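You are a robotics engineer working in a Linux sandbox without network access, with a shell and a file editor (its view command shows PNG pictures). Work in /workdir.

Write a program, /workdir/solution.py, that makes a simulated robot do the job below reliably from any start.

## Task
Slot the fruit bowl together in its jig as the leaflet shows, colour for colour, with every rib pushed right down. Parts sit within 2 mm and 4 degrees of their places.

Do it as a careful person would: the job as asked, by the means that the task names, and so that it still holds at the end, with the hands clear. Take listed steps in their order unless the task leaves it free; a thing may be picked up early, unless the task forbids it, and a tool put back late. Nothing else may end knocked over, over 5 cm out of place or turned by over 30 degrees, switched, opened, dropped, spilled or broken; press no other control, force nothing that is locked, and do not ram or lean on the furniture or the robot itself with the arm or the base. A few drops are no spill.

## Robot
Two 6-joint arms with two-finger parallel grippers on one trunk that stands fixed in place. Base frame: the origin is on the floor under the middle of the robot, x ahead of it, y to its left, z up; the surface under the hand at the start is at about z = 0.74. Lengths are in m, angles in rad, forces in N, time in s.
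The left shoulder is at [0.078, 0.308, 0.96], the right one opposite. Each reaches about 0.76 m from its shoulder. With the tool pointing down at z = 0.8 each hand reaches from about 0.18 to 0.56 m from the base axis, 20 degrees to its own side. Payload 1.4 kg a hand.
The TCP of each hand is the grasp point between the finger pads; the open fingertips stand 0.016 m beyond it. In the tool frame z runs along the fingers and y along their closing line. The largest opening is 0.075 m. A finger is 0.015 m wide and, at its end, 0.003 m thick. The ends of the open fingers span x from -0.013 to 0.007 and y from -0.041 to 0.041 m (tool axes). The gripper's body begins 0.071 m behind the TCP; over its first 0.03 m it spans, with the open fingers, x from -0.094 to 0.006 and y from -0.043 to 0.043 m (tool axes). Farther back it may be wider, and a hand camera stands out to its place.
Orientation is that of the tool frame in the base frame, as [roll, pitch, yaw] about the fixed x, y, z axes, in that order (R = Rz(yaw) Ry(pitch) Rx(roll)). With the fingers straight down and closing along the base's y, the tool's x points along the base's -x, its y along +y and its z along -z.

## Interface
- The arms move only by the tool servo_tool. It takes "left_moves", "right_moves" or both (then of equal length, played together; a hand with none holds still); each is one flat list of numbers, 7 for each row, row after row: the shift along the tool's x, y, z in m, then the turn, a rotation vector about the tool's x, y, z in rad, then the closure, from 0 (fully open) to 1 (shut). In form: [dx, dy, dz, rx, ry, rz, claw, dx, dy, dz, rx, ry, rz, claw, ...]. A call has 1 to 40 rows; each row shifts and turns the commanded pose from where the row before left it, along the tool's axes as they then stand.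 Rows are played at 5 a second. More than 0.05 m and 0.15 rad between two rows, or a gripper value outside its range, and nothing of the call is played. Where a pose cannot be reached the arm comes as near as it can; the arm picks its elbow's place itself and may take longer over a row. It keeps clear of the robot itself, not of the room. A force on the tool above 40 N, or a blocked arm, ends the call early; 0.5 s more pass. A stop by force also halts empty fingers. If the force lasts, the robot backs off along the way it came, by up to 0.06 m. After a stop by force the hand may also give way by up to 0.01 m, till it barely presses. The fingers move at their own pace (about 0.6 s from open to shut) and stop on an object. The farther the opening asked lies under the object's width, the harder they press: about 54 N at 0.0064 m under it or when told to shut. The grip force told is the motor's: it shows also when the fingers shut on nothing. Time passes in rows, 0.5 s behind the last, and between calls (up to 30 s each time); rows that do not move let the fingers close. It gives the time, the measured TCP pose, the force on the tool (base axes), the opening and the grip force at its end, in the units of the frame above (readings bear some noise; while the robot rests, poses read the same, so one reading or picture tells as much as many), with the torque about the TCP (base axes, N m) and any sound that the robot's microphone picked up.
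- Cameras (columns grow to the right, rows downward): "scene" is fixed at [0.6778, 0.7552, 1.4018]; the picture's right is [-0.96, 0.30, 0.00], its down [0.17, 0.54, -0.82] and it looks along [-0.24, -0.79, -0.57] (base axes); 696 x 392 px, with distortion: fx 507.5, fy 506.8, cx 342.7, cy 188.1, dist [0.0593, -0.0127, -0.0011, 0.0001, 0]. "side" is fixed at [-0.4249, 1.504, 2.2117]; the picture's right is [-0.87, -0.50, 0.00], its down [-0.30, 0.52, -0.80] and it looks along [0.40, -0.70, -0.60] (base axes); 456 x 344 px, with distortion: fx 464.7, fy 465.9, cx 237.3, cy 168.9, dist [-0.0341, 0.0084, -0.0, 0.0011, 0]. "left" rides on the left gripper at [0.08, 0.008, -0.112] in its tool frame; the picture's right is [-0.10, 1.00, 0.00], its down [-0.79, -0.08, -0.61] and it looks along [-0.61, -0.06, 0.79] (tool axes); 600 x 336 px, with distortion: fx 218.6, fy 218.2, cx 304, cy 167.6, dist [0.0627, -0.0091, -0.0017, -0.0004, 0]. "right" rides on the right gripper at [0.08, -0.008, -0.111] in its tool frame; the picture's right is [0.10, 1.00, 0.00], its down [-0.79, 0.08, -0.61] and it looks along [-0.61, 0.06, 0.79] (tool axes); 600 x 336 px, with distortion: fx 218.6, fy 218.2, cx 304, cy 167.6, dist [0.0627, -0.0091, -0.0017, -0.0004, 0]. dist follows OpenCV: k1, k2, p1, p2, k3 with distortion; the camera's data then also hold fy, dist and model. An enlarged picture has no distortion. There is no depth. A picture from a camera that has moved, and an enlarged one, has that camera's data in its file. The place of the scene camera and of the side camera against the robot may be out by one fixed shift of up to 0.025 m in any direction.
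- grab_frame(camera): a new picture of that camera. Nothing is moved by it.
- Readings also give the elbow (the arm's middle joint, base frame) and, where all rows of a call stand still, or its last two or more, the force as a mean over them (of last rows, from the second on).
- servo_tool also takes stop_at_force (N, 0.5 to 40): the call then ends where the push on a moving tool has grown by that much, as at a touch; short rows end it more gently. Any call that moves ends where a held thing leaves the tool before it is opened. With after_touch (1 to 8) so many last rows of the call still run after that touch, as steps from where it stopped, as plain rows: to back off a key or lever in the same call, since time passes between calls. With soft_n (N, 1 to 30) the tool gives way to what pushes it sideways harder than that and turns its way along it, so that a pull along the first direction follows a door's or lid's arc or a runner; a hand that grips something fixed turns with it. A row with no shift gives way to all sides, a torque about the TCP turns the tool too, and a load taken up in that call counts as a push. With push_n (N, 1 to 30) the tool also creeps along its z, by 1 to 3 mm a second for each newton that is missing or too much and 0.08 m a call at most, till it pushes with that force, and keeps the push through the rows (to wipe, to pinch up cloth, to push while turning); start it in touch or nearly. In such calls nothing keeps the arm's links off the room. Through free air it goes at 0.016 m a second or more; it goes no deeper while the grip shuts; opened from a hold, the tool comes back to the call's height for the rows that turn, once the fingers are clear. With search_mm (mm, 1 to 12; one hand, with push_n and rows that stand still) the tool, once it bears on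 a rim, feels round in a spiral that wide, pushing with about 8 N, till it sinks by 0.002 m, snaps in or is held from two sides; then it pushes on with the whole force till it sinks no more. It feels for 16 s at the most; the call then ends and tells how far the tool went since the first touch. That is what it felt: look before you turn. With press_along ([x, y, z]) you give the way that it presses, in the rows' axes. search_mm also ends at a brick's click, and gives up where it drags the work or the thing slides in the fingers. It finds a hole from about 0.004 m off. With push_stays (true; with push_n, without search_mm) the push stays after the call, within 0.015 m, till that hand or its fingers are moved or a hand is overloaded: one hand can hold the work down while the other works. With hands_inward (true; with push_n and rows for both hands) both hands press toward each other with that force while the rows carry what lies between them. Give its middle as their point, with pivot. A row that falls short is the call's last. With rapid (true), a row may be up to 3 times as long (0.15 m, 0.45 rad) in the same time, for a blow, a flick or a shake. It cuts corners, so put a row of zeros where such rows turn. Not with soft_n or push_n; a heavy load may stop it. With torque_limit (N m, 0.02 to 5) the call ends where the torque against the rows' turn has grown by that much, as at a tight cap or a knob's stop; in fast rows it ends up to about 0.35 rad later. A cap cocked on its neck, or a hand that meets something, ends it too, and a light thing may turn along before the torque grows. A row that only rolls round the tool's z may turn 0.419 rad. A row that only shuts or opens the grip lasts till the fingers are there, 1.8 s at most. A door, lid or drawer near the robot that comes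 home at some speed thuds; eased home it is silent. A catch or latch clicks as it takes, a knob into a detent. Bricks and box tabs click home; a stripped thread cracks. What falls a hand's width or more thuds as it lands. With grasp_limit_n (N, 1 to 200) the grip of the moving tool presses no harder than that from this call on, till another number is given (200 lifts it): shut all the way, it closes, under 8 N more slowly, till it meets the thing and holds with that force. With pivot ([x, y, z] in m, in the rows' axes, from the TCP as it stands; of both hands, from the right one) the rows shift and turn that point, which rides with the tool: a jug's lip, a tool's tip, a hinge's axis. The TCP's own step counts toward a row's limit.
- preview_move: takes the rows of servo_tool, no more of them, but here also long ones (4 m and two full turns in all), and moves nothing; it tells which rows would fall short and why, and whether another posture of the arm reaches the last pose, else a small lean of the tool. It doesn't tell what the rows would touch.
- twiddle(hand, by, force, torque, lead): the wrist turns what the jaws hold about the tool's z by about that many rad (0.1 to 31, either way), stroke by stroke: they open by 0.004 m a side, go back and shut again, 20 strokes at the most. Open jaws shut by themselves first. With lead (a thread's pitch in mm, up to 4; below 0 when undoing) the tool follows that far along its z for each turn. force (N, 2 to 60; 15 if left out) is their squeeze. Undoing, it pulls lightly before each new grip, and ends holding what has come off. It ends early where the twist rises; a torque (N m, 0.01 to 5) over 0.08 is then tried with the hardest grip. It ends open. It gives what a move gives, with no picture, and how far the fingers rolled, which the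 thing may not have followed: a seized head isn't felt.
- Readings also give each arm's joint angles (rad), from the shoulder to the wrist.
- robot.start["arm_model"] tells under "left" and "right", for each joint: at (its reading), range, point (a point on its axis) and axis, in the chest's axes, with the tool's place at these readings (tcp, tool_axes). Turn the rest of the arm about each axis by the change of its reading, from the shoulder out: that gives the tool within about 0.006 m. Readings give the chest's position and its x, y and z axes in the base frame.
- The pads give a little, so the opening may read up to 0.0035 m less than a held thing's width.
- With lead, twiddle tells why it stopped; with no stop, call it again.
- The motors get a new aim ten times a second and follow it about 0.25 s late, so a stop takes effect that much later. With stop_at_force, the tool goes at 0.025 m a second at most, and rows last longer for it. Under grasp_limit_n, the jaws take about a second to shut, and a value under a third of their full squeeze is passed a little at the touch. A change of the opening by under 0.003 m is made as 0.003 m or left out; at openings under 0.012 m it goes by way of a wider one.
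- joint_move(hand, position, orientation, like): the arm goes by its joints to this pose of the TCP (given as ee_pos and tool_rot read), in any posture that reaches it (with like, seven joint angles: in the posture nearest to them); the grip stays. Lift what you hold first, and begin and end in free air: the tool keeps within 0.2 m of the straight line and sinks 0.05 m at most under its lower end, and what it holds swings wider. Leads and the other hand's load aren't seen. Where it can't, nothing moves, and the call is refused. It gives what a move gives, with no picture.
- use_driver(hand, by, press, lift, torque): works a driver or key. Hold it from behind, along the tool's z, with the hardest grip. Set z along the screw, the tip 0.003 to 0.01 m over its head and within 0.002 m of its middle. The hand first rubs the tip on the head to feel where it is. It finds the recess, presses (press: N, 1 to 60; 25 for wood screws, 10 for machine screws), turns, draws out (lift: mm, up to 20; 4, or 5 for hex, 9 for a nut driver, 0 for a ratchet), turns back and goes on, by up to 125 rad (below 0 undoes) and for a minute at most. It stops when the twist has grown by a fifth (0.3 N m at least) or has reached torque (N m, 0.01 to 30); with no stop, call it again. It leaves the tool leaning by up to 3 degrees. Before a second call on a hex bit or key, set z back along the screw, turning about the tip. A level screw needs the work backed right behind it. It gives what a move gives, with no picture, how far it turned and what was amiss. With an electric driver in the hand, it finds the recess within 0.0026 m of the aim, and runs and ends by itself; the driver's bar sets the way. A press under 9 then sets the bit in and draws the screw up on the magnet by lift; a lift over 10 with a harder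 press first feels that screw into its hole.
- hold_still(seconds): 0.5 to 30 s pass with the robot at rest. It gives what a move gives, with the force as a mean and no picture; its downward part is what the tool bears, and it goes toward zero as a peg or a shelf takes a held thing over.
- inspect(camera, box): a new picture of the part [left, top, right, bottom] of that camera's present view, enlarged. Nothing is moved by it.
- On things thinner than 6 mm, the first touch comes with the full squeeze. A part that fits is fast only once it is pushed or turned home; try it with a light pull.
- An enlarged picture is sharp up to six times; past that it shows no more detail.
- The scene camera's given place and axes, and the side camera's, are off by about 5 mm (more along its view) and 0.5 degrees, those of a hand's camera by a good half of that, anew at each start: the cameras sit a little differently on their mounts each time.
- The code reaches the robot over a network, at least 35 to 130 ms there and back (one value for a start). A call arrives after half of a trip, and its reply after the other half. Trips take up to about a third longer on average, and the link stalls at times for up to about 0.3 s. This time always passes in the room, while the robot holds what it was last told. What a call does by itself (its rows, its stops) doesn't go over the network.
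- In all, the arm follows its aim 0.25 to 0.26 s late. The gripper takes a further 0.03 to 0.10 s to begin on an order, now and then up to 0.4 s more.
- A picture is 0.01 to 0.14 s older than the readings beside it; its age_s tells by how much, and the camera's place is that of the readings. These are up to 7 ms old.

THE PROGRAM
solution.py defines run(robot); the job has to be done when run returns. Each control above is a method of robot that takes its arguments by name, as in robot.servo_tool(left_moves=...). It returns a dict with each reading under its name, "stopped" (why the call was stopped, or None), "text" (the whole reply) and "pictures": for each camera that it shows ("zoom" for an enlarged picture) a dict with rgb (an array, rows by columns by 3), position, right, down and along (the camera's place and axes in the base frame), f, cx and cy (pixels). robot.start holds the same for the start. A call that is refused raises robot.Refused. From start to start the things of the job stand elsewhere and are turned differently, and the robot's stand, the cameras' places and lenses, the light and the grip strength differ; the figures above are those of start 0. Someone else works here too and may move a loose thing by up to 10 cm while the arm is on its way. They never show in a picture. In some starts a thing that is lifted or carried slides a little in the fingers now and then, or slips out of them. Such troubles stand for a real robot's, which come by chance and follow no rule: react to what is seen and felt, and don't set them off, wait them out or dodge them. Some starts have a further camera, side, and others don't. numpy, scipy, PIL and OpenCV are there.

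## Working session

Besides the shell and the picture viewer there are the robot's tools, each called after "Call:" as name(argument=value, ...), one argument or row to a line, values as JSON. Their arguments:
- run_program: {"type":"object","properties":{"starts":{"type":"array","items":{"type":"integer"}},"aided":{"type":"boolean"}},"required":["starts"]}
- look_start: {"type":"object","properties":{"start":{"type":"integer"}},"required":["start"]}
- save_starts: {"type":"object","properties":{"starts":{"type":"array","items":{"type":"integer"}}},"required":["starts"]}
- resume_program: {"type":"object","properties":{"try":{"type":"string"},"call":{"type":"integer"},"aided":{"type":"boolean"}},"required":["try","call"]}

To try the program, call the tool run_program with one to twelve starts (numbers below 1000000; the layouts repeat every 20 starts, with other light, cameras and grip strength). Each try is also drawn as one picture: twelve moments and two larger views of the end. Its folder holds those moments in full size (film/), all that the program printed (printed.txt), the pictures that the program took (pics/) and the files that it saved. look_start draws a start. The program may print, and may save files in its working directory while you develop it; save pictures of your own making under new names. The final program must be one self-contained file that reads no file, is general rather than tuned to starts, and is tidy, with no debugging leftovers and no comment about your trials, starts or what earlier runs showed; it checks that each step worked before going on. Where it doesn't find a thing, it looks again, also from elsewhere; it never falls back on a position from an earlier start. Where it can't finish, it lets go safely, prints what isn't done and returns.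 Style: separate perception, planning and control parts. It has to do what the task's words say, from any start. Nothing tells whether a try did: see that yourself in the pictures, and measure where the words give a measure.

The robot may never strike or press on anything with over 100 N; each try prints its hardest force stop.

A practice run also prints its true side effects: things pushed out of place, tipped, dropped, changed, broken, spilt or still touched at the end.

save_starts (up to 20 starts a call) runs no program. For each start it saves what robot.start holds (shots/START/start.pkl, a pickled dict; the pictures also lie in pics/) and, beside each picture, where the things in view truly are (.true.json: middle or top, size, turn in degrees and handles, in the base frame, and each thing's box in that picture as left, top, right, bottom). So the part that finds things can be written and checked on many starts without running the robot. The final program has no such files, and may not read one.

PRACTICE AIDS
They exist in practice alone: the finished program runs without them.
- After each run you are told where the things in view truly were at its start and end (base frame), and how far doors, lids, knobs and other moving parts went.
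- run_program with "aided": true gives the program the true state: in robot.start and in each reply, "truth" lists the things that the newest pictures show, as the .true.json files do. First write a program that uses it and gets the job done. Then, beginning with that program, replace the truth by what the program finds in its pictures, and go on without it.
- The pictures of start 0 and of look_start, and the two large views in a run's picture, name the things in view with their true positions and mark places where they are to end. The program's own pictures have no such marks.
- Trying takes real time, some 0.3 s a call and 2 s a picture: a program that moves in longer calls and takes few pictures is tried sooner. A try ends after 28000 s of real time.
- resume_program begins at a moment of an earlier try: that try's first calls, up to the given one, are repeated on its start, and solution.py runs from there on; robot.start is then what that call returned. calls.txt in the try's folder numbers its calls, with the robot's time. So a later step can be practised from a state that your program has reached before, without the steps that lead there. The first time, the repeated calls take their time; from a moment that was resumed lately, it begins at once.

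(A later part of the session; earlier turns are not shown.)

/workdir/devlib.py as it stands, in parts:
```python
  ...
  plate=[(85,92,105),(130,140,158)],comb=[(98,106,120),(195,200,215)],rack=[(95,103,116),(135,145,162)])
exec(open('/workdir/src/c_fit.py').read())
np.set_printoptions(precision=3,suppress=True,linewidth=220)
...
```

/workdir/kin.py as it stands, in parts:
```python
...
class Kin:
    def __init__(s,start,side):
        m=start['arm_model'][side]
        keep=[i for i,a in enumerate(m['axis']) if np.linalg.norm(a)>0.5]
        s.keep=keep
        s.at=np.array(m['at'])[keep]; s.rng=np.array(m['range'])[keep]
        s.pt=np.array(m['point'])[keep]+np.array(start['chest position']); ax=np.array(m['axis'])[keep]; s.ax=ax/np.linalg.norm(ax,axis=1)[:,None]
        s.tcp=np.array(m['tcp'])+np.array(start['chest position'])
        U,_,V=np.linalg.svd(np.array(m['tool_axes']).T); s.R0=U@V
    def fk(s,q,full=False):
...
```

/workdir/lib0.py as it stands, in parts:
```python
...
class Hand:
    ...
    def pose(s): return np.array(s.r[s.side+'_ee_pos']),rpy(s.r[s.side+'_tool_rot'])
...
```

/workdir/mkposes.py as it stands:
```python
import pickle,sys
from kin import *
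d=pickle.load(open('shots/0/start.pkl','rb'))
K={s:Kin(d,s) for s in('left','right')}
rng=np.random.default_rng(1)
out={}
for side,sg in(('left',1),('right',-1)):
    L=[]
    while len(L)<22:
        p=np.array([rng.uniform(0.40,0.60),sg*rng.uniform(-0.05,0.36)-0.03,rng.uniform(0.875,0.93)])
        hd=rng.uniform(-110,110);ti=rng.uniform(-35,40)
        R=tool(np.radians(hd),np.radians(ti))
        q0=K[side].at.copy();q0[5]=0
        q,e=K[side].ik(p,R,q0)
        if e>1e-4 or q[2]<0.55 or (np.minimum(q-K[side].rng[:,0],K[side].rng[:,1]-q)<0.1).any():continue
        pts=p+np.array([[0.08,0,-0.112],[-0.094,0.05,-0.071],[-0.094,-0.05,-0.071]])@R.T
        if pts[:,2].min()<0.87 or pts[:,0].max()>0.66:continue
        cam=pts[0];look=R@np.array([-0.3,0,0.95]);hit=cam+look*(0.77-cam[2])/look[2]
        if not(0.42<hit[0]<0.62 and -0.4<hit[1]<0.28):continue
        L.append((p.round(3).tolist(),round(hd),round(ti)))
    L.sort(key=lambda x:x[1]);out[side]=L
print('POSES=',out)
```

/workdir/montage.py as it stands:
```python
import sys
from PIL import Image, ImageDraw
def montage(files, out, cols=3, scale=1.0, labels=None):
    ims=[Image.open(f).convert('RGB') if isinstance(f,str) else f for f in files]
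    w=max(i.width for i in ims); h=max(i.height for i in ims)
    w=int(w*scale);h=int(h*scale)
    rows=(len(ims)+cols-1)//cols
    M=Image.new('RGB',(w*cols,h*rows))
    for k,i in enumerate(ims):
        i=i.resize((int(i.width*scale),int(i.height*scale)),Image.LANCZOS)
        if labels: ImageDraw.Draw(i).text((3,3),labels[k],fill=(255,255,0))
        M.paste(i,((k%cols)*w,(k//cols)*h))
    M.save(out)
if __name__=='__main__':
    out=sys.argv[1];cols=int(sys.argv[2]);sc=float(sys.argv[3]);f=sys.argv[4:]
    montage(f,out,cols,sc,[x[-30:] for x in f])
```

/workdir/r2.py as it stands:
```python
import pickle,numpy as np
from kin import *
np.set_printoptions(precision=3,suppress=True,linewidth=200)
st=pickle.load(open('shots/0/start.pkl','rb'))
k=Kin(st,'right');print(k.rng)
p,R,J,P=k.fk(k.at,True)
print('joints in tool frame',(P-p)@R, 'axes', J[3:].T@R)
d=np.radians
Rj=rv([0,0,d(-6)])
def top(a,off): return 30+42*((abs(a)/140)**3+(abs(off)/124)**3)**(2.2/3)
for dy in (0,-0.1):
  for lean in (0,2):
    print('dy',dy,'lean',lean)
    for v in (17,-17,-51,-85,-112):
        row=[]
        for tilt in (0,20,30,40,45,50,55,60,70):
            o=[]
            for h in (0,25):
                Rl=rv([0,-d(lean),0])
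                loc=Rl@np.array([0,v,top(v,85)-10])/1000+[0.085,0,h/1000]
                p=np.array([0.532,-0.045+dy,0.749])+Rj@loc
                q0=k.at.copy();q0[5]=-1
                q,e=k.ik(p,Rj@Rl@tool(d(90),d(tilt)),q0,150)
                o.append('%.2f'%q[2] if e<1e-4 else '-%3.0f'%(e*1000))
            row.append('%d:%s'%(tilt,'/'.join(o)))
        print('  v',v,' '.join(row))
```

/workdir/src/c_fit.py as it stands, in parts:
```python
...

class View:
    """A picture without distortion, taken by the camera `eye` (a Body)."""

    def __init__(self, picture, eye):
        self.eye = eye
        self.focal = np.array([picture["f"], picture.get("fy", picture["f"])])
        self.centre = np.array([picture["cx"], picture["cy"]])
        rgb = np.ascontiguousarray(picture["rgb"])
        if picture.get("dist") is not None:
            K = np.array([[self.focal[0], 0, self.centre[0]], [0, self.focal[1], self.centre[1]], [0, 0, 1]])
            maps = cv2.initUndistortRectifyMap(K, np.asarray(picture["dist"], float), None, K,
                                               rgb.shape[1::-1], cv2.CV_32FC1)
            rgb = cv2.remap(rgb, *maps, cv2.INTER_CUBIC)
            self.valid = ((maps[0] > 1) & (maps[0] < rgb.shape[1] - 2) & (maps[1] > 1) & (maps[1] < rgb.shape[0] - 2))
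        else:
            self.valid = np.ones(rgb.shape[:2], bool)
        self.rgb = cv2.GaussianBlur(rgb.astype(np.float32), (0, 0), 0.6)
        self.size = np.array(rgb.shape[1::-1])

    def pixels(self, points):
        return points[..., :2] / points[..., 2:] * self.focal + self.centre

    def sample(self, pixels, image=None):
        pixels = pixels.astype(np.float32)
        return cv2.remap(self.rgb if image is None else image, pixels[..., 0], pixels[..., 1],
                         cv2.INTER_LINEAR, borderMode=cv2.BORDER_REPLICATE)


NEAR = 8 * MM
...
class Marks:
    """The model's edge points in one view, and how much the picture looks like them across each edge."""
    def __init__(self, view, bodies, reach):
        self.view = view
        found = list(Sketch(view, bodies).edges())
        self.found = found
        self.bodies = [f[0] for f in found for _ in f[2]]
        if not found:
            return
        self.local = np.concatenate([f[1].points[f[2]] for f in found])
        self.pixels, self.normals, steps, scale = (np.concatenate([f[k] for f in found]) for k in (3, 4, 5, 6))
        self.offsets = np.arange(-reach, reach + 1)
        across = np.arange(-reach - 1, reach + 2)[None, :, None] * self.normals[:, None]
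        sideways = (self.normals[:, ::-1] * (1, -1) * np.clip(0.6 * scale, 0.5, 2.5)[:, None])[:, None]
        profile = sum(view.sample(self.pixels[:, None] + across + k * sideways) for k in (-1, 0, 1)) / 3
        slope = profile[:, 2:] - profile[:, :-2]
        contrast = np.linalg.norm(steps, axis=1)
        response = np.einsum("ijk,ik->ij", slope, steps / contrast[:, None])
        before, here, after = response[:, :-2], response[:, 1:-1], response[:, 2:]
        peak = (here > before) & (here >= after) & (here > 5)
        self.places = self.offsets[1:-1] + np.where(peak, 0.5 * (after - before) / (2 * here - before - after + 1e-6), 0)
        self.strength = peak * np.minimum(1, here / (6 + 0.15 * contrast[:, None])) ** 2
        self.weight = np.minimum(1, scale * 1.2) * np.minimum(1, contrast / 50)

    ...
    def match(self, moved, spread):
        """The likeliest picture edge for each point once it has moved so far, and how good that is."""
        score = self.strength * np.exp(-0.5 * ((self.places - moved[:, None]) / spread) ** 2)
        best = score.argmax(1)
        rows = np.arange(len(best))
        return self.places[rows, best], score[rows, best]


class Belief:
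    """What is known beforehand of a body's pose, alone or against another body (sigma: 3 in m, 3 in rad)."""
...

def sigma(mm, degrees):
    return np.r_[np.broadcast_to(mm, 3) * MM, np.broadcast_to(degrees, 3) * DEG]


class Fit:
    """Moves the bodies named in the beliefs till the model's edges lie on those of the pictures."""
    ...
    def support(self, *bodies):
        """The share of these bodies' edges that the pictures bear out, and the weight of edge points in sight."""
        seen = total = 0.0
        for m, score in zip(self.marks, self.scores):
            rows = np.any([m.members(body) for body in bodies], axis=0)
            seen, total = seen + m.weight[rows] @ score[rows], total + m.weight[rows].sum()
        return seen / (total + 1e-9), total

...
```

```bash
cd /workdir && mkdir -p old && mv an?.py t?.py r2.py body*.py mkposes.py poses.txt old/ && cp -r src old/src0 && cat > src/a_head.py <<'E'
"""Slots the fruit bowl together in its jig.

The file has five parts: geometry, the things of the job, perception, planning and control.
Poses are 4 x 4 matrices in the robot's base frame. A rib's own x runs along it, z points up
and its origin is the middle of its lower edge.
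"""
import itertools

import cv2
import numpy as np
from scipy.spatial.transform import Rotation

# ======================================================================================
# Geometry
# ======================================================================================

MM = 0.001
DEG = np.pi / 180
X, Y, Z = np.eye(3)


def turn(rotvec):
    return cv2.Rodrigues(np.asarray(rotvec, float))[0]


def rotvec(R):
    return Rotation.from_matrix(R).as_rotvec()


def frame(p=(0, 0, 0), R=None):
    T = np.eye(4)
    T[:3, 3] = p
    if R is not None:
        T[:3, :3] = R
    return T


def shift(x=0.0, y=0.0, z=0.0):
    return frame((x, y, z))


def spin(axis, angle):
    return frame(R=turn(axis * angle))


inv = np.linalg.inv


def carry(T, points):
    return np.asarray(points) @ np.swapaxes(T[..., :3, :3], -1, -2) + (T[:3, 3] if T.ndim == 2 else T[:, None, :3, 3])


def nudge(step):
    """The pose change made of a shift (first three numbers) and a rotation vector."""
    return frame(step[:3], turn(step[3:]))


def gap(A, B):
    """The step, in the axes of A, that leads from pose A to pose B."""
    D = inv(A) @ B
    return np.concatenate([D[..., :3, 3], rotvec(D[..., :3, :3])], axis=-1)


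def line(A, B, mm=20, degrees=5):
    """Poses on the straight way from A to B, B included, no farther apart than this."""
    step = gap(A, B)
    count = int(max(np.linalg.norm(step[:3]) / (mm * MM), np.linalg.norm(step[3:]) / (degrees * DEG))) + 1
    return [A @ nudge(step * (k + 1) / count) for k in range(count)]


def sigma(mm, degrees):
    return np.r_[np.broadcast_to(mm, 3) * MM, np.broadcast_to(degrees, 3) * DEG]


class Solid:
    """A flat outline in x and z (counter-clockwise), drawn out along y, with points sampled on its edges."""

    def __init__(self, outline, thickness, colour=np.zeros((2, 3)), place=np.eye(4), spacing=2.5 * MM):
        n = len(outline)
        this, after = np.arange(n), (np.arange(n) + 1) % n
        front = np.c_[outline[:, 0], np.full(n, -thickness / 2), outline[:, 1]]
        self.corners = carry(place, np.r_[front, front + thickness * Y])
        run = front[after] - front
        rim = np.cross(Y, run / np.linalg.norm(run, axis=1)[:, None])
        self.normals = np.r_[rim, [-Y, Y]] @ place[:3, :3].T
        self.faces = list(np.c_[this, after, after + n, this + n]) + [this, this + n]
        self.anchor = np.array([face[0] for face in self.faces])
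        self.colour = np.asarray(colour, float)
        edges = [(i + side * n, after[i] + side * n, i, n + side) for i in this for side in (0, 1)]
        edges += [(after[i], after[i] + n, i, after[i]) for i in this if rim[i] @ rim[after[i]] < 0.9]
        rows, parts = [], []
        for edge in edges:
            count = int(np.linalg.norm(self.corners[edge[1]] - self.corners[edge[0]]) / spacing + 0.4)
            rows += [edge] * count
            parts += [(k + 0.5) / count for k in range(count)]
        rows = np.array(rows)
        start, end = self.corners[rows[:, 0]], self.corners[rows[:, 1]]
        self.points = start + (end - start) * np.array(parts)[:, None]
        self.tangents = (end - start) / np.linalg.norm(end - start, axis=1)[:, None]
        self.beside = rows[:, 2:]

    def distance(self, points):
        """How near these points come to the solid, which must be convex (below 0: inside)."""
        levels = (self.normals * self.corners[self.anchor]).sum(1)
        return (points @ self.normals.T - levels).max(1).min(initial=1.0)


class Body:
    """Something rigid with a pose. In pictures, bodies that are not `modelled` only hide others."""

    def __init__(self, solids=(), pose=np.eye(4), modelled=True):
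        self.solids, self.pose, self.modelled = list(solids), pose.copy(), modelled

    def points(self, pose=None):
        return carry(self.pose if pose is None else pose, np.concatenate([solid.points for solid in self.solids]))


E
cat > src/b_kit.py <<'E'
# ======================================================================================
# The things of the job (lengths in this part are in mm unless multiplied by MM)
# ======================================================================================

TABLE_HEIGHT = 0.741
PLATE = 8
THICKNESS, SLOT, CHAMFER, PITCH = 6, 6.55, 1.55, 34
COMB_PLACES, COMB_HEIGHT, COMB_FLOOR = (-51, 51), 20, 8.2
RACK_PITCH, RACK_SLOT = 32, 8.4

# The leaflet, step by step: which ribs, and how far from the bowl's middle they stand.
LEAFLET = [("long", "walnut", 17), ("long", "padauk", 51), ("long", "maple", 85),
           ("short", "walnut", 0), ("short", "padauk", 34), ("short", "oak", 68), ("short", "maple", 102)]

# The look of upright and of level faces.
TABLE_COLOUR = (195, 195, 200)
COLOURS = {"walnut": [(55, 40, 32), (85, 65, 58)], "padauk": [(135, 52, 40), (160, 72, 60)],
           "oak": [(140, 105, 58), (180, 145, 95)], "maple": [(160, 153, 143), (205, 202, 195)],
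           "plate": [(88, 96, 110), (132, 142, 160)], "comb": [(98, 106, 120), (195, 200, 215)]}


def slotted(height, start, end, slots, inward):
    """An edge that follows height(x) from start to end, with chamfered slots given as (x, floor)."""
    points = []
    for middle, floor in list(slots) + [(end + SLOT / 2 + CHAMFER, None)]:
        stop = middle - SLOT / 2 - CHAMFER
        points += [(x, height(x)) for x in np.linspace(start, stop, 2 + int((stop - start) / 5))]
        if floor is not None:
            left, right = middle - SLOT / 2, middle + SLOT / 2
            points += [(left, height(left) + inward * CHAMFER), (left, floor),
                       (right, floor), (right, height(right) + inward * CHAMFER)]
            start = right + CHAMFER
    return points


def outline(lower, upper, half_length, end_height):
    """Joins a lower and an upper edge; the upper corners are chamfered."""
    corner = end_height - CHAMFER
    return np.array(lower + [(half_length, corner)] + upper[::-1] + [(-half_length, corner)]) * MM


def rectangle(left, right, low, high):
    return np.array([(left, low), (right, low), (right, high), (left, high)]) * MM


class Pattern:
    """One kind of rib: an upright slice of the bowl, `offset` from its middle."""

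    def __init__(self, kind, wood, offset):
        self.name, self.kind, self.offset = f"{kind} {wood} rib", kind, offset
        self.along, self.across = (140, 124) if kind == "long" else (124, 140)
        self.half_length = end = self.along * (1 - (offset / self.across) ** 3) ** (1 / 3)
        self.crossings = PITCH * (np.arange(-3, 4) if kind == "long" else np.arange(-2.5, 3))
        laps = [(x, (self.top(x) + self.bottom(x)) / 2) for x in self.crossings]
        above, below = (laps, [(x, COMB_FLOOR) for x in COMB_PLACES]) if kind == "long" else ([], laps)
        edge = outline(slotted(self.bottom, -end, end, below, 1),
                       slotted(self.top, CHAMFER - end, end - CHAMFER, above, -1), end, self.top(end))
        self.solid = Solid(edge, THICKNESS * MM, COLOURS[wood])

    def radius(self, x):
        return ((abs(x) / self.along) ** 3 + (self.offset / self.across) ** 3) ** (1 / 3)

    def top(self, x):
        return 30 + 42 * self.radius(x) ** 2.2

    def bottom(self, x):
        return 50.4 * (max(0, self.radius(x) - 0.75) / 0.25) ** 2.14

    def seats(self):
        """Where ribs of this kind belong, in the jig's frame."""
        offsets = sorted({-self.offset * MM, self.offset * MM})
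        return [shift(x=d) @ spin(Z, -90 * DEG) if self.kind == "long" else shift(y=d) for d in offsets]

    def entry_heights(self):
        """How high over its seat (m) the rib can first touch, and where it has to be in line both ways."""
        if self.kind == "long":
            return COMB_HEIGHT * MM, (COMB_HEIGHT - COMB_FLOOR) * MM
        height = max(self.top(x) - self.bottom(x) for x in self.crossings)
        return height * MM, height / 2 * MM


PATTERNS = [Pattern(*step) for step in LEAFLET]


class Rib(Body):
    def __init__(self, pattern, pose):
        super().__init__([pattern.solid], pose)
        self.pattern = pattern


def jig_solids():
    """The plate, whose top is the frame's z = 0, and the two combs, which run along x."""
    slots = [(x, COMB_FLOOR) for x in PITCH * np.arange(-2.5, 3)]
    comb = outline([(-104, 0), (104, 0)], slotted(lambda x: COMB_HEIGHT, CHAMFER - 104, 104 - CHAMFER, slots, -1),
                   104, COMB_HEIGHT)
    return [Solid(rectangle(-115, 115, -PLATE, 0), 260 * MM, COLOURS["plate"])] + [
        Solid(comb, THICKNESS * MM, COLOURS["comb"], shift(y=y * MM)) for y in COMB_PLACES]


def rack_slots(count):
    return [shift(y=(k - (count - 1) / 2) * RACK_PITCH * MM) for k in range(count)]


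def rack_solids(count):
    """A base, whose top is the frame's z = 0, and blocks with a slot along x between each two."""
    middles = [slot[1, 3] / MM for slot in rack_slots(count)]
    end = middles[-1] + RACK_SLOT / 2 + 18
    walls = [-end] + [y + side * RACK_SLOT / 2 for y in middles for side in (-1, 1)] + [end]
    return [Solid(rectangle(-50, 50, -PLATE, 0), 2 * end * MM, COLOURS["plate"])] + [
        Solid(rectangle(-36, 36, 0, 11.8), (b - a) * MM, COLOURS["plate"], shift(y=(a + b) / 2 * MM))
        for a, b in zip(walls[::2], walls[1::2])]


WIDEST = 75
FINGERTIP = 16


class Gripper:
    """Convex pieces that enclose the gripper in the tool frame, with the fingers this far apart."""

    FINGER = [([(-15, 7), (6.5, 7), (6.5, 16), (-6, 16)], 4.5), ([(-27, -5), (6.5, -5), (6.5, 7), (-15, 7)], 6.5),
              ([(-42, -20), (6.5, -20), (6.5, -5), (-27, -5)], 12), ([(-57, -35), (6.5, -35), (6.5, -20), (-42, -20)], 18),
              ([(-94, -62), (6.5, -62), (6.5, -35), (-57, -35), (-94, -47)], 23)]
    HOUSING = [(rectangle(-94, 6, -90, -62), 86), (rectangle(-76, -12, -205, -90), 64),
               (rectangle(-12, 80, -130, -114), 24), (rectangle(74, 102, -136, -108), 40)]

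    def __init__(self, opening):
        self.fingers = [Solid(np.array(shape) * MM, thick * MM, place=shift(y=side * (opening + thick) / 2 * MM),
                              spacing=6 * MM) for shape, thick in self.FINGER for side in (-1, 1)]
        self.housing = [Solid(shape, width * MM, spacing=6 * MM) for shape, width in self.HOUSING]
        self.solids = self.fingers + self.housing


E
python3 - <<'E'
s=open('/workdir/src/c_fit.py').read()
s=s[s.index('class View:'):]
s=s.replace('''def sigma(mm, degrees):
    return np.r_[np.broadcast_to(mm, 3) * MM, np.broadcast_to(degrees, 3) * DEG]


''','')
head='''# ======================================================================================
# Perception: fitting the model's edges to pictures
# ======================================================================================

'''
open('/workdir/src/c_fit.py','w').write(head+s+'\n\n')
E
cat > src/e_chain.py <<'E'
# ======================================================================================
# Perception: where the hands truly are
# ======================================================================================

class Chain:
    """An arm's six joints as the robot tells them. The methods also take whole arrays of postures."""

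    STRAIGHTEST_ELBOW = 0.45

    def __init__(self, start, side):
        model = start["arm_model"][side]
        chest = frame(start["chest position"], np.transpose(start["chest axes"]))
        self.used = [k for k, axis in enumerate(model["axis"]) if np.any(axis)]
        self.rest = np.array(model["at"])[self.used]
        self.low, self.high = np.array(model["range"])[self.used].T + np.array([[0.02], [-0.02]])
        self.low[2] = self.STRAIGHTEST_ELBOW
        axes = np.array(model["axis"])[self.used] @ chest[:3, :3].T
        self.axes = axes / np.linalg.norm(axes, axis=1)[:, None]
        self.points = carry(chest, np.array(model["point"])[self.used])
        self.twists = np.zeros((6, 4, 4))
        self.twists[:, :3, :3] = np.cross(np.eye(3), self.axes[:, None])
        self.twists[:, :3, 3] = np.cross(self.points, self.axes)
        self.tool = chest @ frame(model["tcp"], Rotation.from_matrix(np.transpose(model["tool_axes"])).as_matrix())

    def links(self, q):
        """The tool's pose, and each joint's axis and a point on it."""
        angles = (q - self.rest)[..., None, None]
        moves = np.eye(4) + np.sin(angles) * self.twists + (1 - np.cos(angles)) * (self.twists @ self.twists)
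        for k in range(1, 6):
            moves[..., k, :, :] = moves[..., k - 1, :, :] @ moves[..., k, :, :]
        axes = (moves[..., :3, :3] @ self.axes[:, :, None])[..., 0]
        points = (moves[..., :3, :3] @ self.points[:, :, None])[..., 0] + moves[..., :3, 3]
        return moves[..., 5, :, :] @ self.tool, axes, points

    def forward(self, q):
        return self.links(q)[0]

    def jacobian(self, q, attached=np.eye(4)):
        """The pose of a frame on the tool, and its step (in its own axes) for a turn of each joint."""
        T, axes, points = self.links(q)
        T = T @ attached
        R = T[..., :3, :3]
        return T, np.swapaxes(np.concatenate([np.cross(axes, T[..., None, :3, 3] - points) @ R, axes @ R], -1), -1, -2)

    def solve(self, target, q):
        """The postures nearest to these tool poses, found from q on, and how far (m) each falls short."""
        scale = np.r_[1, 1, 1, 0.3, 0.3, 0.3]
        q = np.broadcast_to(q, target.shape[:-2] + (6,))
        for _ in range(40):
            T, J = self.jacobian(q)
            error, J = gap(T, target) * scale, J * scale[:, None]
            Jt = np.swapaxes(J, -1, -2)
            pull = (Jt @ error[..., None])[..., 0]
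            free = ~(((q <= self.low) & (pull < 0)) | ((q >= self.high) & (pull > 0)))
            H = Jt @ J * free[..., None] * free[..., None, :] + 5e-5 * np.eye(6)
            step = np.linalg.solve(H, (pull * free)[..., None])[..., 0]
            size = np.abs(step).max(-1, keepdims=True)
            q = np.clip(q + step * np.minimum(1, 0.4 / (size + 1e-12)), self.low, self.high)
            if size.max() < 1e-5:
                break
        return q, np.linalg.norm(error, axis=-1)

    def load(self, q):
        """Roughly the torque (N m) that the arm's weight puts on each joint."""
        T, axes, points = self.links(q)
        centres = [points[..., 1:3, :].mean(-2), points[..., 2:4, :].mean(-2), points[..., 4, :],
                   (T @ (-0.044, 0, -0.12, 1))[..., :3]]
        return sum(weight * (np.cross(centre[..., None, :] - points, -Z) * axes).sum(-1) * (np.arange(6) <= last)
                   for centre, weight, last in zip(centres, (13.7, 9.8, 4.9, 8.8), (1, 2, 4, 5)))


class Calibration:
    """Learns from the hand camera's fixes how an arm's true pose differs from its motor readings.

    A Kalman filter estimates the joints' offsets, their give under load, the camera's mount, the
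    arm's place against the table and a slack in each joint that holds only near the present posture.
    """

    OFFSET, GIVE, SLACK, MOUNT, STAND = (slice(6 * k, 6 * k + 6) for k in range(5))
    SLACK_SIZE = 0.002
    BACKLASH = np.array([2.7, 0, 0, 0, 0.6, 1.0]) * 1e-3

    def __init__(self, chain, mount, q):
        self.chain, self.told_mount, self.q = chain, mount, q
        self.play = np.zeros(6)
        self.state = np.zeros(30)
        self.state[self.OFFSET] = (0, -0.007, -0.015, 0, 0, 0)
        self.state[self.GIVE] = (0, 0.001, 0.003, 0.006, 0.02, 0)
        self.covariance = np.diag(np.r_[0.012, 0.01, 0.012, 0.03, 0.03, 0.04, 1e-4, 5e-4, 0.002, 0.005, 0.02, 1e-3,
                                        np.full(6, self.SLACK_SIZE), sigma(2.5, 0.2), sigma((15, 15, 2), (0.2, 0.3, 0.7))] ** 2)

    def moved(self, q):
        """Follows the motors to the posture q."""
        self.play = np.clip(self.play - (q - self.q), -self.BACKLASH, self.BACKLASH)
        kept = np.ones(30)
        kept[self.SLACK] = np.exp(-np.abs(q - self.q).max() / 0.3)
        self.state *= kept
        self.covariance = self.covariance * np.outer(kept, kept) + np.diag((1 - kept ** 2) * self.SLACK_SIZE ** 2)
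        self.q = q

    def error(self, q, state):
        return state[self.OFFSET] + state[self.GIVE] * self.chain.load(q) + state[self.SLACK] + self.play

    def mount(self):
        return self.told_mount @ nudge(self.state[self.MOUNT])

    def tool(self, q=None, state=None):
        q, state = self.q if q is None else q, self.state if state is None else state
        return nudge(state[self.STAND]) @ self.chain.forward(q + self.error(q, state))

    def eye(self, state=None):
        state = self.state if state is None else state
        return self.tool(state=state) @ self.told_mount @ nudge(state[self.MOUNT])

    def posture(self, tool, near=None):
        """The motor angles that bring the tool truly to these poses, and how far each falls short."""
        q, miss = self.chain.solve(inv(nudge(self.state[self.STAND])) @ tool, self.q if near is None else near)
        return q - self.error(q, self.state), miss

    def sensitivity(self):
        eye = self.eye()
        return gap(eye, np.array([self.eye(self.state + step) for step in np.eye(30) * 1e-5])).T / 1e-5

    def doubt(self):
        H = self.sensitivity()
        return np.sqrt(np.diag(H @ self.covariance @ H.T))

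    def learn(self, eye, covariance):
        self.covariance[self.SLACK, self.SLACK] += np.eye(6) * 0.0015 ** 2
        before = self.state.copy()
        for _ in range(3):
            H = self.sensitivity()
            noise = 4 * covariance + np.diag(sigma(0.15, 0.03) ** 2)
            gain = self.covariance @ H.T @ inv(H @ self.covariance @ H.T + noise)
            self.state = before + gain @ (gap(self.eye(), eye) + H @ (self.state - before))
        self.covariance = self.covariance - gain @ H @ self.covariance


E
cat > dv.py <<'E'
import json,pickle,glob,os,sys,time
for _f in sorted(glob.glob('/workdir/src/*.py')): exec(compile(open(_f).read(),_f,'exec'))
np.set_printoptions(precision=3,suppress=True,linewidth=220)
def note(*a): print(*a)
def keep(*a,**k): pass
def loadpic(f):
    c=json.load(open(f+'.json'));c['rgb']=cv2.imread(f+'.png')[:,:,::-1].copy();return c
def told(c):
    U,_,V=np.linalg.svd(np.array([c['right'],c['down'],c['along']]).T);return frame(c['position'],U@V)
def overlay(view,bodies,scale=1,reach=4):
    m=Marks(view,bodies,reach)
    im=cv2.resize(np.clip(view.rgb,0,255).astype(np.uint8)[:,:,::-1],None,fx=scale,fy=scale,interpolation=cv2.INTER_CUBIC).copy()
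    if m.bodies:
        pl,sc=m.match(np.zeros(len(m.pixels)),1.0)
        for p,s in zip(m.pixels,sc):
            q=np.round((p+0.5)*scale-0.5).astype(int)
            im[max(0,q[1]-(scale>1)):q[1]+1,max(0,q[0]-(scale>1)):q[0]+1]=(0,255,0) if s>0.4 else (255,0,255)
    return im
def sheet(ims,out,cols=3):
    h=max(i.shape[0] for i in ims);w=max(i.shape[1] for i in ims)
    M=np.zeros((h*((len(ims)+cols-1)//cols),w*cols,3),np.uint8)
    for k,i in enumerate(ims): M[(k//cols)*h:(k//cols)*h+i.shape[0],(k%cols)*w:(k%cols)*w+i.shape[1]]=i
    cv2.imwrite(out,M)
def load_start(n): return pickle.load(open(f'/workdir/shots/{n}/start.pkl','rb'))
def true_jig(n): return frame([0.532,-0.045+{1:-.05,13:-.05,6:-.1,11:-.1,12:-.1}.get(n%20,0),0.749],turn(Z*-6*DEG))
U6=sigma(1,1)
E
python3 - <<'E'
exec(open('/workdir/dv.py').read())
st=load_start(0);c=Chain(st,'right')
q=c.rest+np.random.randn(500,6)*0.2;T=c.forward(q);t=time.time();q2,m=c.solve(T,c.rest);print(time.time()-t,np.abs(q2-np.clip(q,c.low,c.high)).max(1).mean(),m.max())
t=time.time();c.solve(T[0],c.rest);print(time.time()-t)
from kin import Kin
k=Kin(st,'right');print(k.fk(q[0]),T[0]);print(c.load(c.rest))
for p in PATTERNS: print(p.name,p.half_length,len(p.solid.corners),len(p.solid.points),p.entry_heights())
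E
python3 montage.py m1.png 3 0.9 $(ls shots/{0,1,6,14,15,19,3,5,9}/pics/*scene.png)
```

```text
0.0421600341796875 0.07539995706671752 0.14019530681557582
0.001032114028930664
(array([ 0.142, -0.449,  0.993]), array([[-0.855, -0.245, -0.456],
       [-0.361,  0.914,  0.186],
       [ 0.371,  0.324, -0.87 ]])) [[-0.855 -0.245 -0.456  0.142]
 [-0.361  0.914  0.186 -0.449]
 [ 0.371  0.324 -0.87   0.993]
 [ 0.     0.     0.     1.   ]]
[ 0.     5.448  4.831  0.207 -0.005 -0.   ]
long walnut rib 139.87964562142443 292 898 (0.02, 0.011800000000000001)
long padauk rib 136.6748751047695 288 906 (0.02, 0.011800000000000001)
long maple rib 122.9843232782965 264 886 (0.02, 0.011800000000000001)
short walnut rib 124.0 244 728 (np.float64(0.048299668377424804), np.float64(0.024149834188712402))
short padauk rib 123.40510779818541 244 744 (np.float64(0.04889296285701047), np.float64(0.024446481428505234))
short oak rib 119.07026927046368 238 760 (np.float64(0.0528378505918421), np.float64(0.02641892529592105))
short maple rib 105.35062806143088 218 716 (np.float64(0.05340165406795189), np.float64(0.026700827033975943))
```

View /workdir/m1.png

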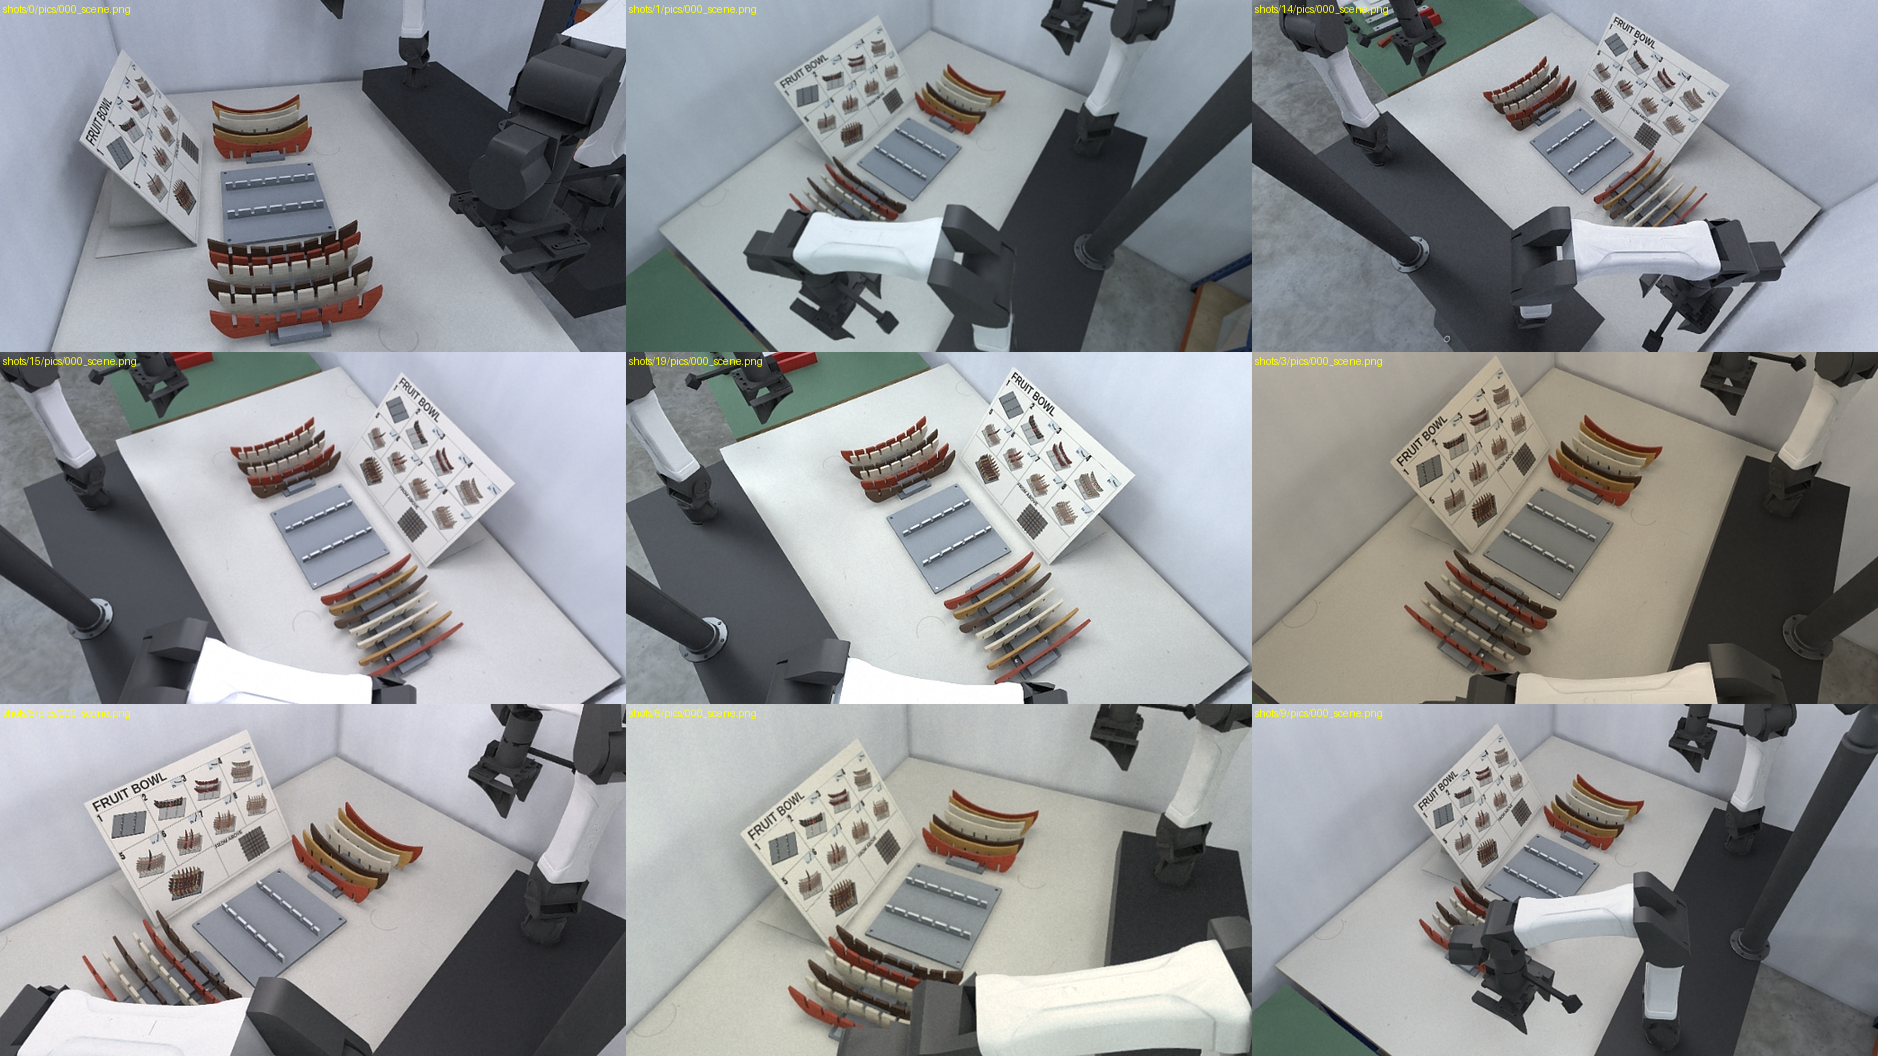

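```bash
cd /workdir && cat > src/d_search.py <<'E'
def search(view, bodies, movers, motions, reach=4):
    """How well the picture suits the movers' edges after each of these motions (about 0 to 1)."""
    marks = Marks(view, bodies, 1)
    rows = np.flatnonzero([body in movers for body in marks.bodies])
    if len(rows) < 20:
        return np.zeros(len(motions))
    rows = rows[np.linspace(0, len(rows) - 1, min(len(rows), 150)).astype(int)]
    points = np.array([carry(marks.bodies[k].pose, marks.local[k]) for k in rows])
    steps = marks.steps[rows]
    steps = steps / (0.4 * (steps ** 2).sum(1, keepdims=True))
    across = reach * marks.normals[rows]
    picture = cv2.GaussianBlur(view.rgb, (0, 0), reach / 2)
    scores = []
    for part in np.array_split(inv(view.eye.pose) @ motions, len(motions) // 4000 + 1):
        seen = carry(part, points)
        seen[..., 2] = np.maximum(seen[..., 2], NEAR)
        pixels = view.pixels(seen)
        change = view.sample(pixels + across, picture) - view.sample(pixels - across, picture)
        inside = ((pixels > 0) & (pixels < view.size)).all(-1)
        scores.append((np.clip(np.einsum("ijk,jk->ij", change, steps), -0.5, 1) * inside).mean(1))
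    return np.concatenate(scores)


def best_apart(poses, scores, count, mm, degrees):
    """The best scored poses, each differing by this much from all better ones."""
    order = np.argsort(-scores)[:2000]
    poses, kept = poses[order], []
    while len(poses) and len(kept) < count:
        kept.append(poses[0])
        poses = poses[(np.abs(gap(poses[0], poses)) > sigma(mm, degrees)).any(1)]
    return kept


def places_on_table(views, parts, lying=np.eye(4), half_turns=1, count=6):
    """The likeliest poses on the table of a thing made of these bodies, whose poses are given in its frame."""
    offsets = [part.pose for part in parts]
    shifts = np.array([shift(x, y) for x in np.arange(-0.25, 0.26, 0.01) for y in np.arange(-0.55, 0.56, 0.01)])
    poses, scores = [], []
    for yaw in np.arange(-90, 180 * half_turns - 90, 5) * DEG:
        middle = shift(0.52, 0, TABLE_HEIGHT) @ spin(Z, yaw) @ lying
        bodies = [Body(part.solids, middle @ offset) for part, offset in zip(parts, offsets)]
        poses.append(shifts @ middle)
        scores.append(sum(search(view, bodies, bodies, shifts) for view in views))
    return best_apart(np.concatenate(poses), np.concatenate(scores), count, 25, 15)


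def find_jig(view):
    """The jig as one picture shows it, its x pointing away from the robot; None if it isn't seen."""
    told, found = view.eye.pose, []
    for pose in places_on_table([view], [Body(jig_solids())], shift(z=PLATE * MM)):
        jig, view.eye.pose = Body(jig_solids(), pose), told
        fit = Fit([view], [jig], [Belief(jig, sigma((20, 20, 0.1), (0.01, 0.01, 5))), Belief(view.eye, sigma(12, 0.6))],
                  (12, 8, 5, 3))
        found.append((fit.support(jig)[0], jig, view.eye.pose))
    support, jig, view.eye.pose = max(found, key=lambda entry: entry[0])
    note("jig", np.round(sorted(entry[0] for entry in found), 2))
    return jig if support > 0.5 else None


E
python3 - <<'E'
s=open('/workdir/src/c_fit.py').read()
s=s.replace("self.pixels, self.normals, steps, scale = (np.concatenate([f[k] for f in found]) for k in (3, 4, 5, 6))","self.pixels, self.normals, self.steps, scale = (np.concatenate([f[k] for f in found]) for k in (3, 4, 5, 6))")
s=s.replace("contrast = np.linalg.norm(steps, axis=1)\n        response = np.einsum(\"ijk,ik->ij\", slope, steps / contrast[:, None])","contrast = np.linalg.norm(self.steps, axis=1)\n        response = np.einsum(\"ijk,ik->ij\", slope, self.steps / contrast[:, None])")
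s=s.replace("        self.found = found\n","")
open('/workdir/src/c_fit.py','w').write(s)
exec(open('/workdir/dv.py').read())
for n in range(20):
    st=load_start(n);p=st['pictures']['scene'];v=View(p,Body(pose=told(p)));t=time.time()
    j=find_jig(v)
    print(n,'%.1fs'%(time.time()-t),None if j is None else gap(true_jig(n),j.pose)/U6)
E
```

```text
jig [0.22 0.3  0.37 0.6  0.69 0.94]
0 2.6s [-18.86   -5.271   0.     -0.     -0.     -0.585]
jig [0.26 0.31 0.33 0.33 0.81 0.85]
1 2.5s [-11.95    1.217   0.      0.     -0.     -0.113]
jig [0.33 0.35 0.36 0.52 0.85 0.86]
2 2.4s [-6.864 -4.092  0.     0.    -0.     0.399]
jig [0.24 0.26 0.26 0.3  0.31 0.85]
3 2.5s [ -8.42  -12.4     0.001   0.     -0.      0.464]
jig [0.24 0.25 0.27 0.7  0.87 0.87]
4 2.5s [-18.926   0.054   0.001   0.      0.      0.162]
jig [0.19 0.22 0.25 0.25 0.27 0.86]
5 2.4s [14.251 10.946  0.001  0.    -0.     0.354]
jig [0.24 0.31 0.39 0.45 0.89 0.9 ]
6 2.5s [ -9.032 -10.103   0.001   0.     -0.      0.193]
jig [0.2  0.22 0.26 0.3  0.32 0.85]
7 2.6s [-2.97   1.417  0.     0.    -0.     0.145]
jig [0.21 0.27 0.28 0.46 0.61 0.89]
8 2.5s [ 4.677  6.735  0.001  0.    -0.     0.597]
jig [0.3  0.3  0.3  0.31 0.33 0.69]
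9 2.5s [-1.878 -0.637  0.001  0.    -0.     0.148]
jig [0.2  0.22 0.25 0.28 0.29 0.82]
10 2.6s [ 3.75  12.321  0.001 -0.    -0.     0.314]
jig [0.31 0.32 0.32 0.37 0.38 0.92]
11 2.4s [-9.75   1.599  0.001  0.    -0.     0.381]
jig [0.3  0.32 0.32 0.34 0.38 0.78]
12 2.4s [10.499  9.306 -0.     0.     0.     0.016]
jig [0.29 0.31 0.35 0.44 0.55 0.71]
13 2.6s [ 3.058  0.69   0.001 -0.    -0.     0.42 ]
jig [0.24 0.31 0.38 0.4  0.42 0.87]
14 2.8s [ 2.6    0.095  0.001 -0.    -0.     0.011]
jig [0.33 0.33 0.34 0.35 0.42 0.85]
15 2.9s [-5.989  1.063  0.001 -0.    -0.    -0.095]
jig [0.27 0.28 0.28 0.29 0.49 0.97]
16 2.9s [10.841  7.839  0.     0.     0.     0.511]
jig [0.27 0.28 0.29 0.3  0.32 0.34]
17 2.7s None
jig [0.21 0.29 0.33 0.35 0.83 0.83]
18 2.6s [ 5.019  4.578  0.    -0.     0.    -0.284]
jig [0.27 0.28 0.29 0.31 0.33 0.87]
19 2.6s [ -2.279 -12.179   0.001  -0.     -0.     -0.6  ]
```

```bash
cd /workdir && python3 - <<'E'
exec(open('/workdir/dv.py').read())
for run in ('005_start0','005_start22','005_start23'):
  st,log=pickle.load(open(f'runs/{run}/log.pkl','rb'))
  for s in ('left','right'):
    c=Chain(st,s);L=[];Tq=[]
    for l in log:
        if l['side']!=s: continue
        r=l['r'];T=frame(r[s+'_ee_pos'],Rotation.from_euler('xyz',r[s+'_tool_rot']).as_matrix())
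        q0=np.array(r[s+'_joint angles'])[c.used]
        q,m=c.solve(T,q0);qc,m2=c.solve(frame(*l['cmd']),q0)
        if m2>1e-4 or q[2]<0.9: continue
        T,J=c.jacobian(q);R=T[:3,:3]
        tau=J.T@np.r_[R.T@r[s+'_ft_force'],R.T@r[s+'_wrist_torque']]
        L.append(qc-q);Tq.append(tau)
    L=np.array(L);Tq=np.array(Tq)
    k=[np.polyfit(L[:,j],Tq[:,j],1) for j in range(6)]
    print(run,s,len(L),'kp',np.array([-a[0] for a in k]).round(0),'corr',np.array([np.corrcoef(L[:,j],Tq[:,j])[0,1] for j in range(6)]).round(2),'|lag|',np.abs(L).mean(0)*1000,'mean',L.mean(0)*1000)
E
```

```text
005_start0 left 18 kp [ 60. -14.  76.  26.  -4.   7.] corr [-0.66  0.38 -0.52 -0.24  0.25 -0.39] |lag| [ 3.617 12.122  5.722  5.349  6.931  7.112] mean [ 0.546 -5.1    3.099 -2.155  2.67   0.177]
005_start0 right 20 kp [ 48. -14.  76. -67.   0.   1.] corr [-0.56  0.48 -0.82  0.7  -0.04 -0.06] |lag| [ 2.624 14.166  9.753  7.199  8.275  6.314] mean [-1.181  3.161 -5.04   2.509 -1.383  0.25 ]
005_start22 left 18 kp [ 44. -15.  56. -31.  -0.   3.] corr [-0.46  0.56 -0.74  0.37  0.   -0.13] |lag| [ 3.724 14.141  9.761  6.68   7.169  5.112] mean [-0.363 -2.096 -3.551  1.661  0.883  0.366]
005_start22 right 20 kp [ 27. -27.  65. -68.   1.   2.] corr [-0.41  0.82 -0.81  0.74 -0.11 -0.16] |lag| [ 3.603 14.19  11.693  6.966  7.78   7.103] mean [-0.905  2.907 -5.336  2.116 -1.697 -2.605]
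005_start23 left 18 kp [ 53. -21.  74. -46.  -1.   2.] corr [-0.35  0.72 -0.69  0.37  0.08 -0.08] |lag| [ 2.733 16.153  8.435  6.224  7.304  5.82 ] mean [-1.531 -4.364 -3.589  3.135 -1.742  0.294]
005_start23 right 20 kp [ 52. -13.  69. -77.  -4.   7.] corr [-0.68  0.43 -0.63  0.72  0.36 -0.46] |lag| [ 3.505 12.19   6.866  5.468  7.562  5.518] mean [ 1.163  0.376  2.24  -1.831  0.151  0.3  ]
```

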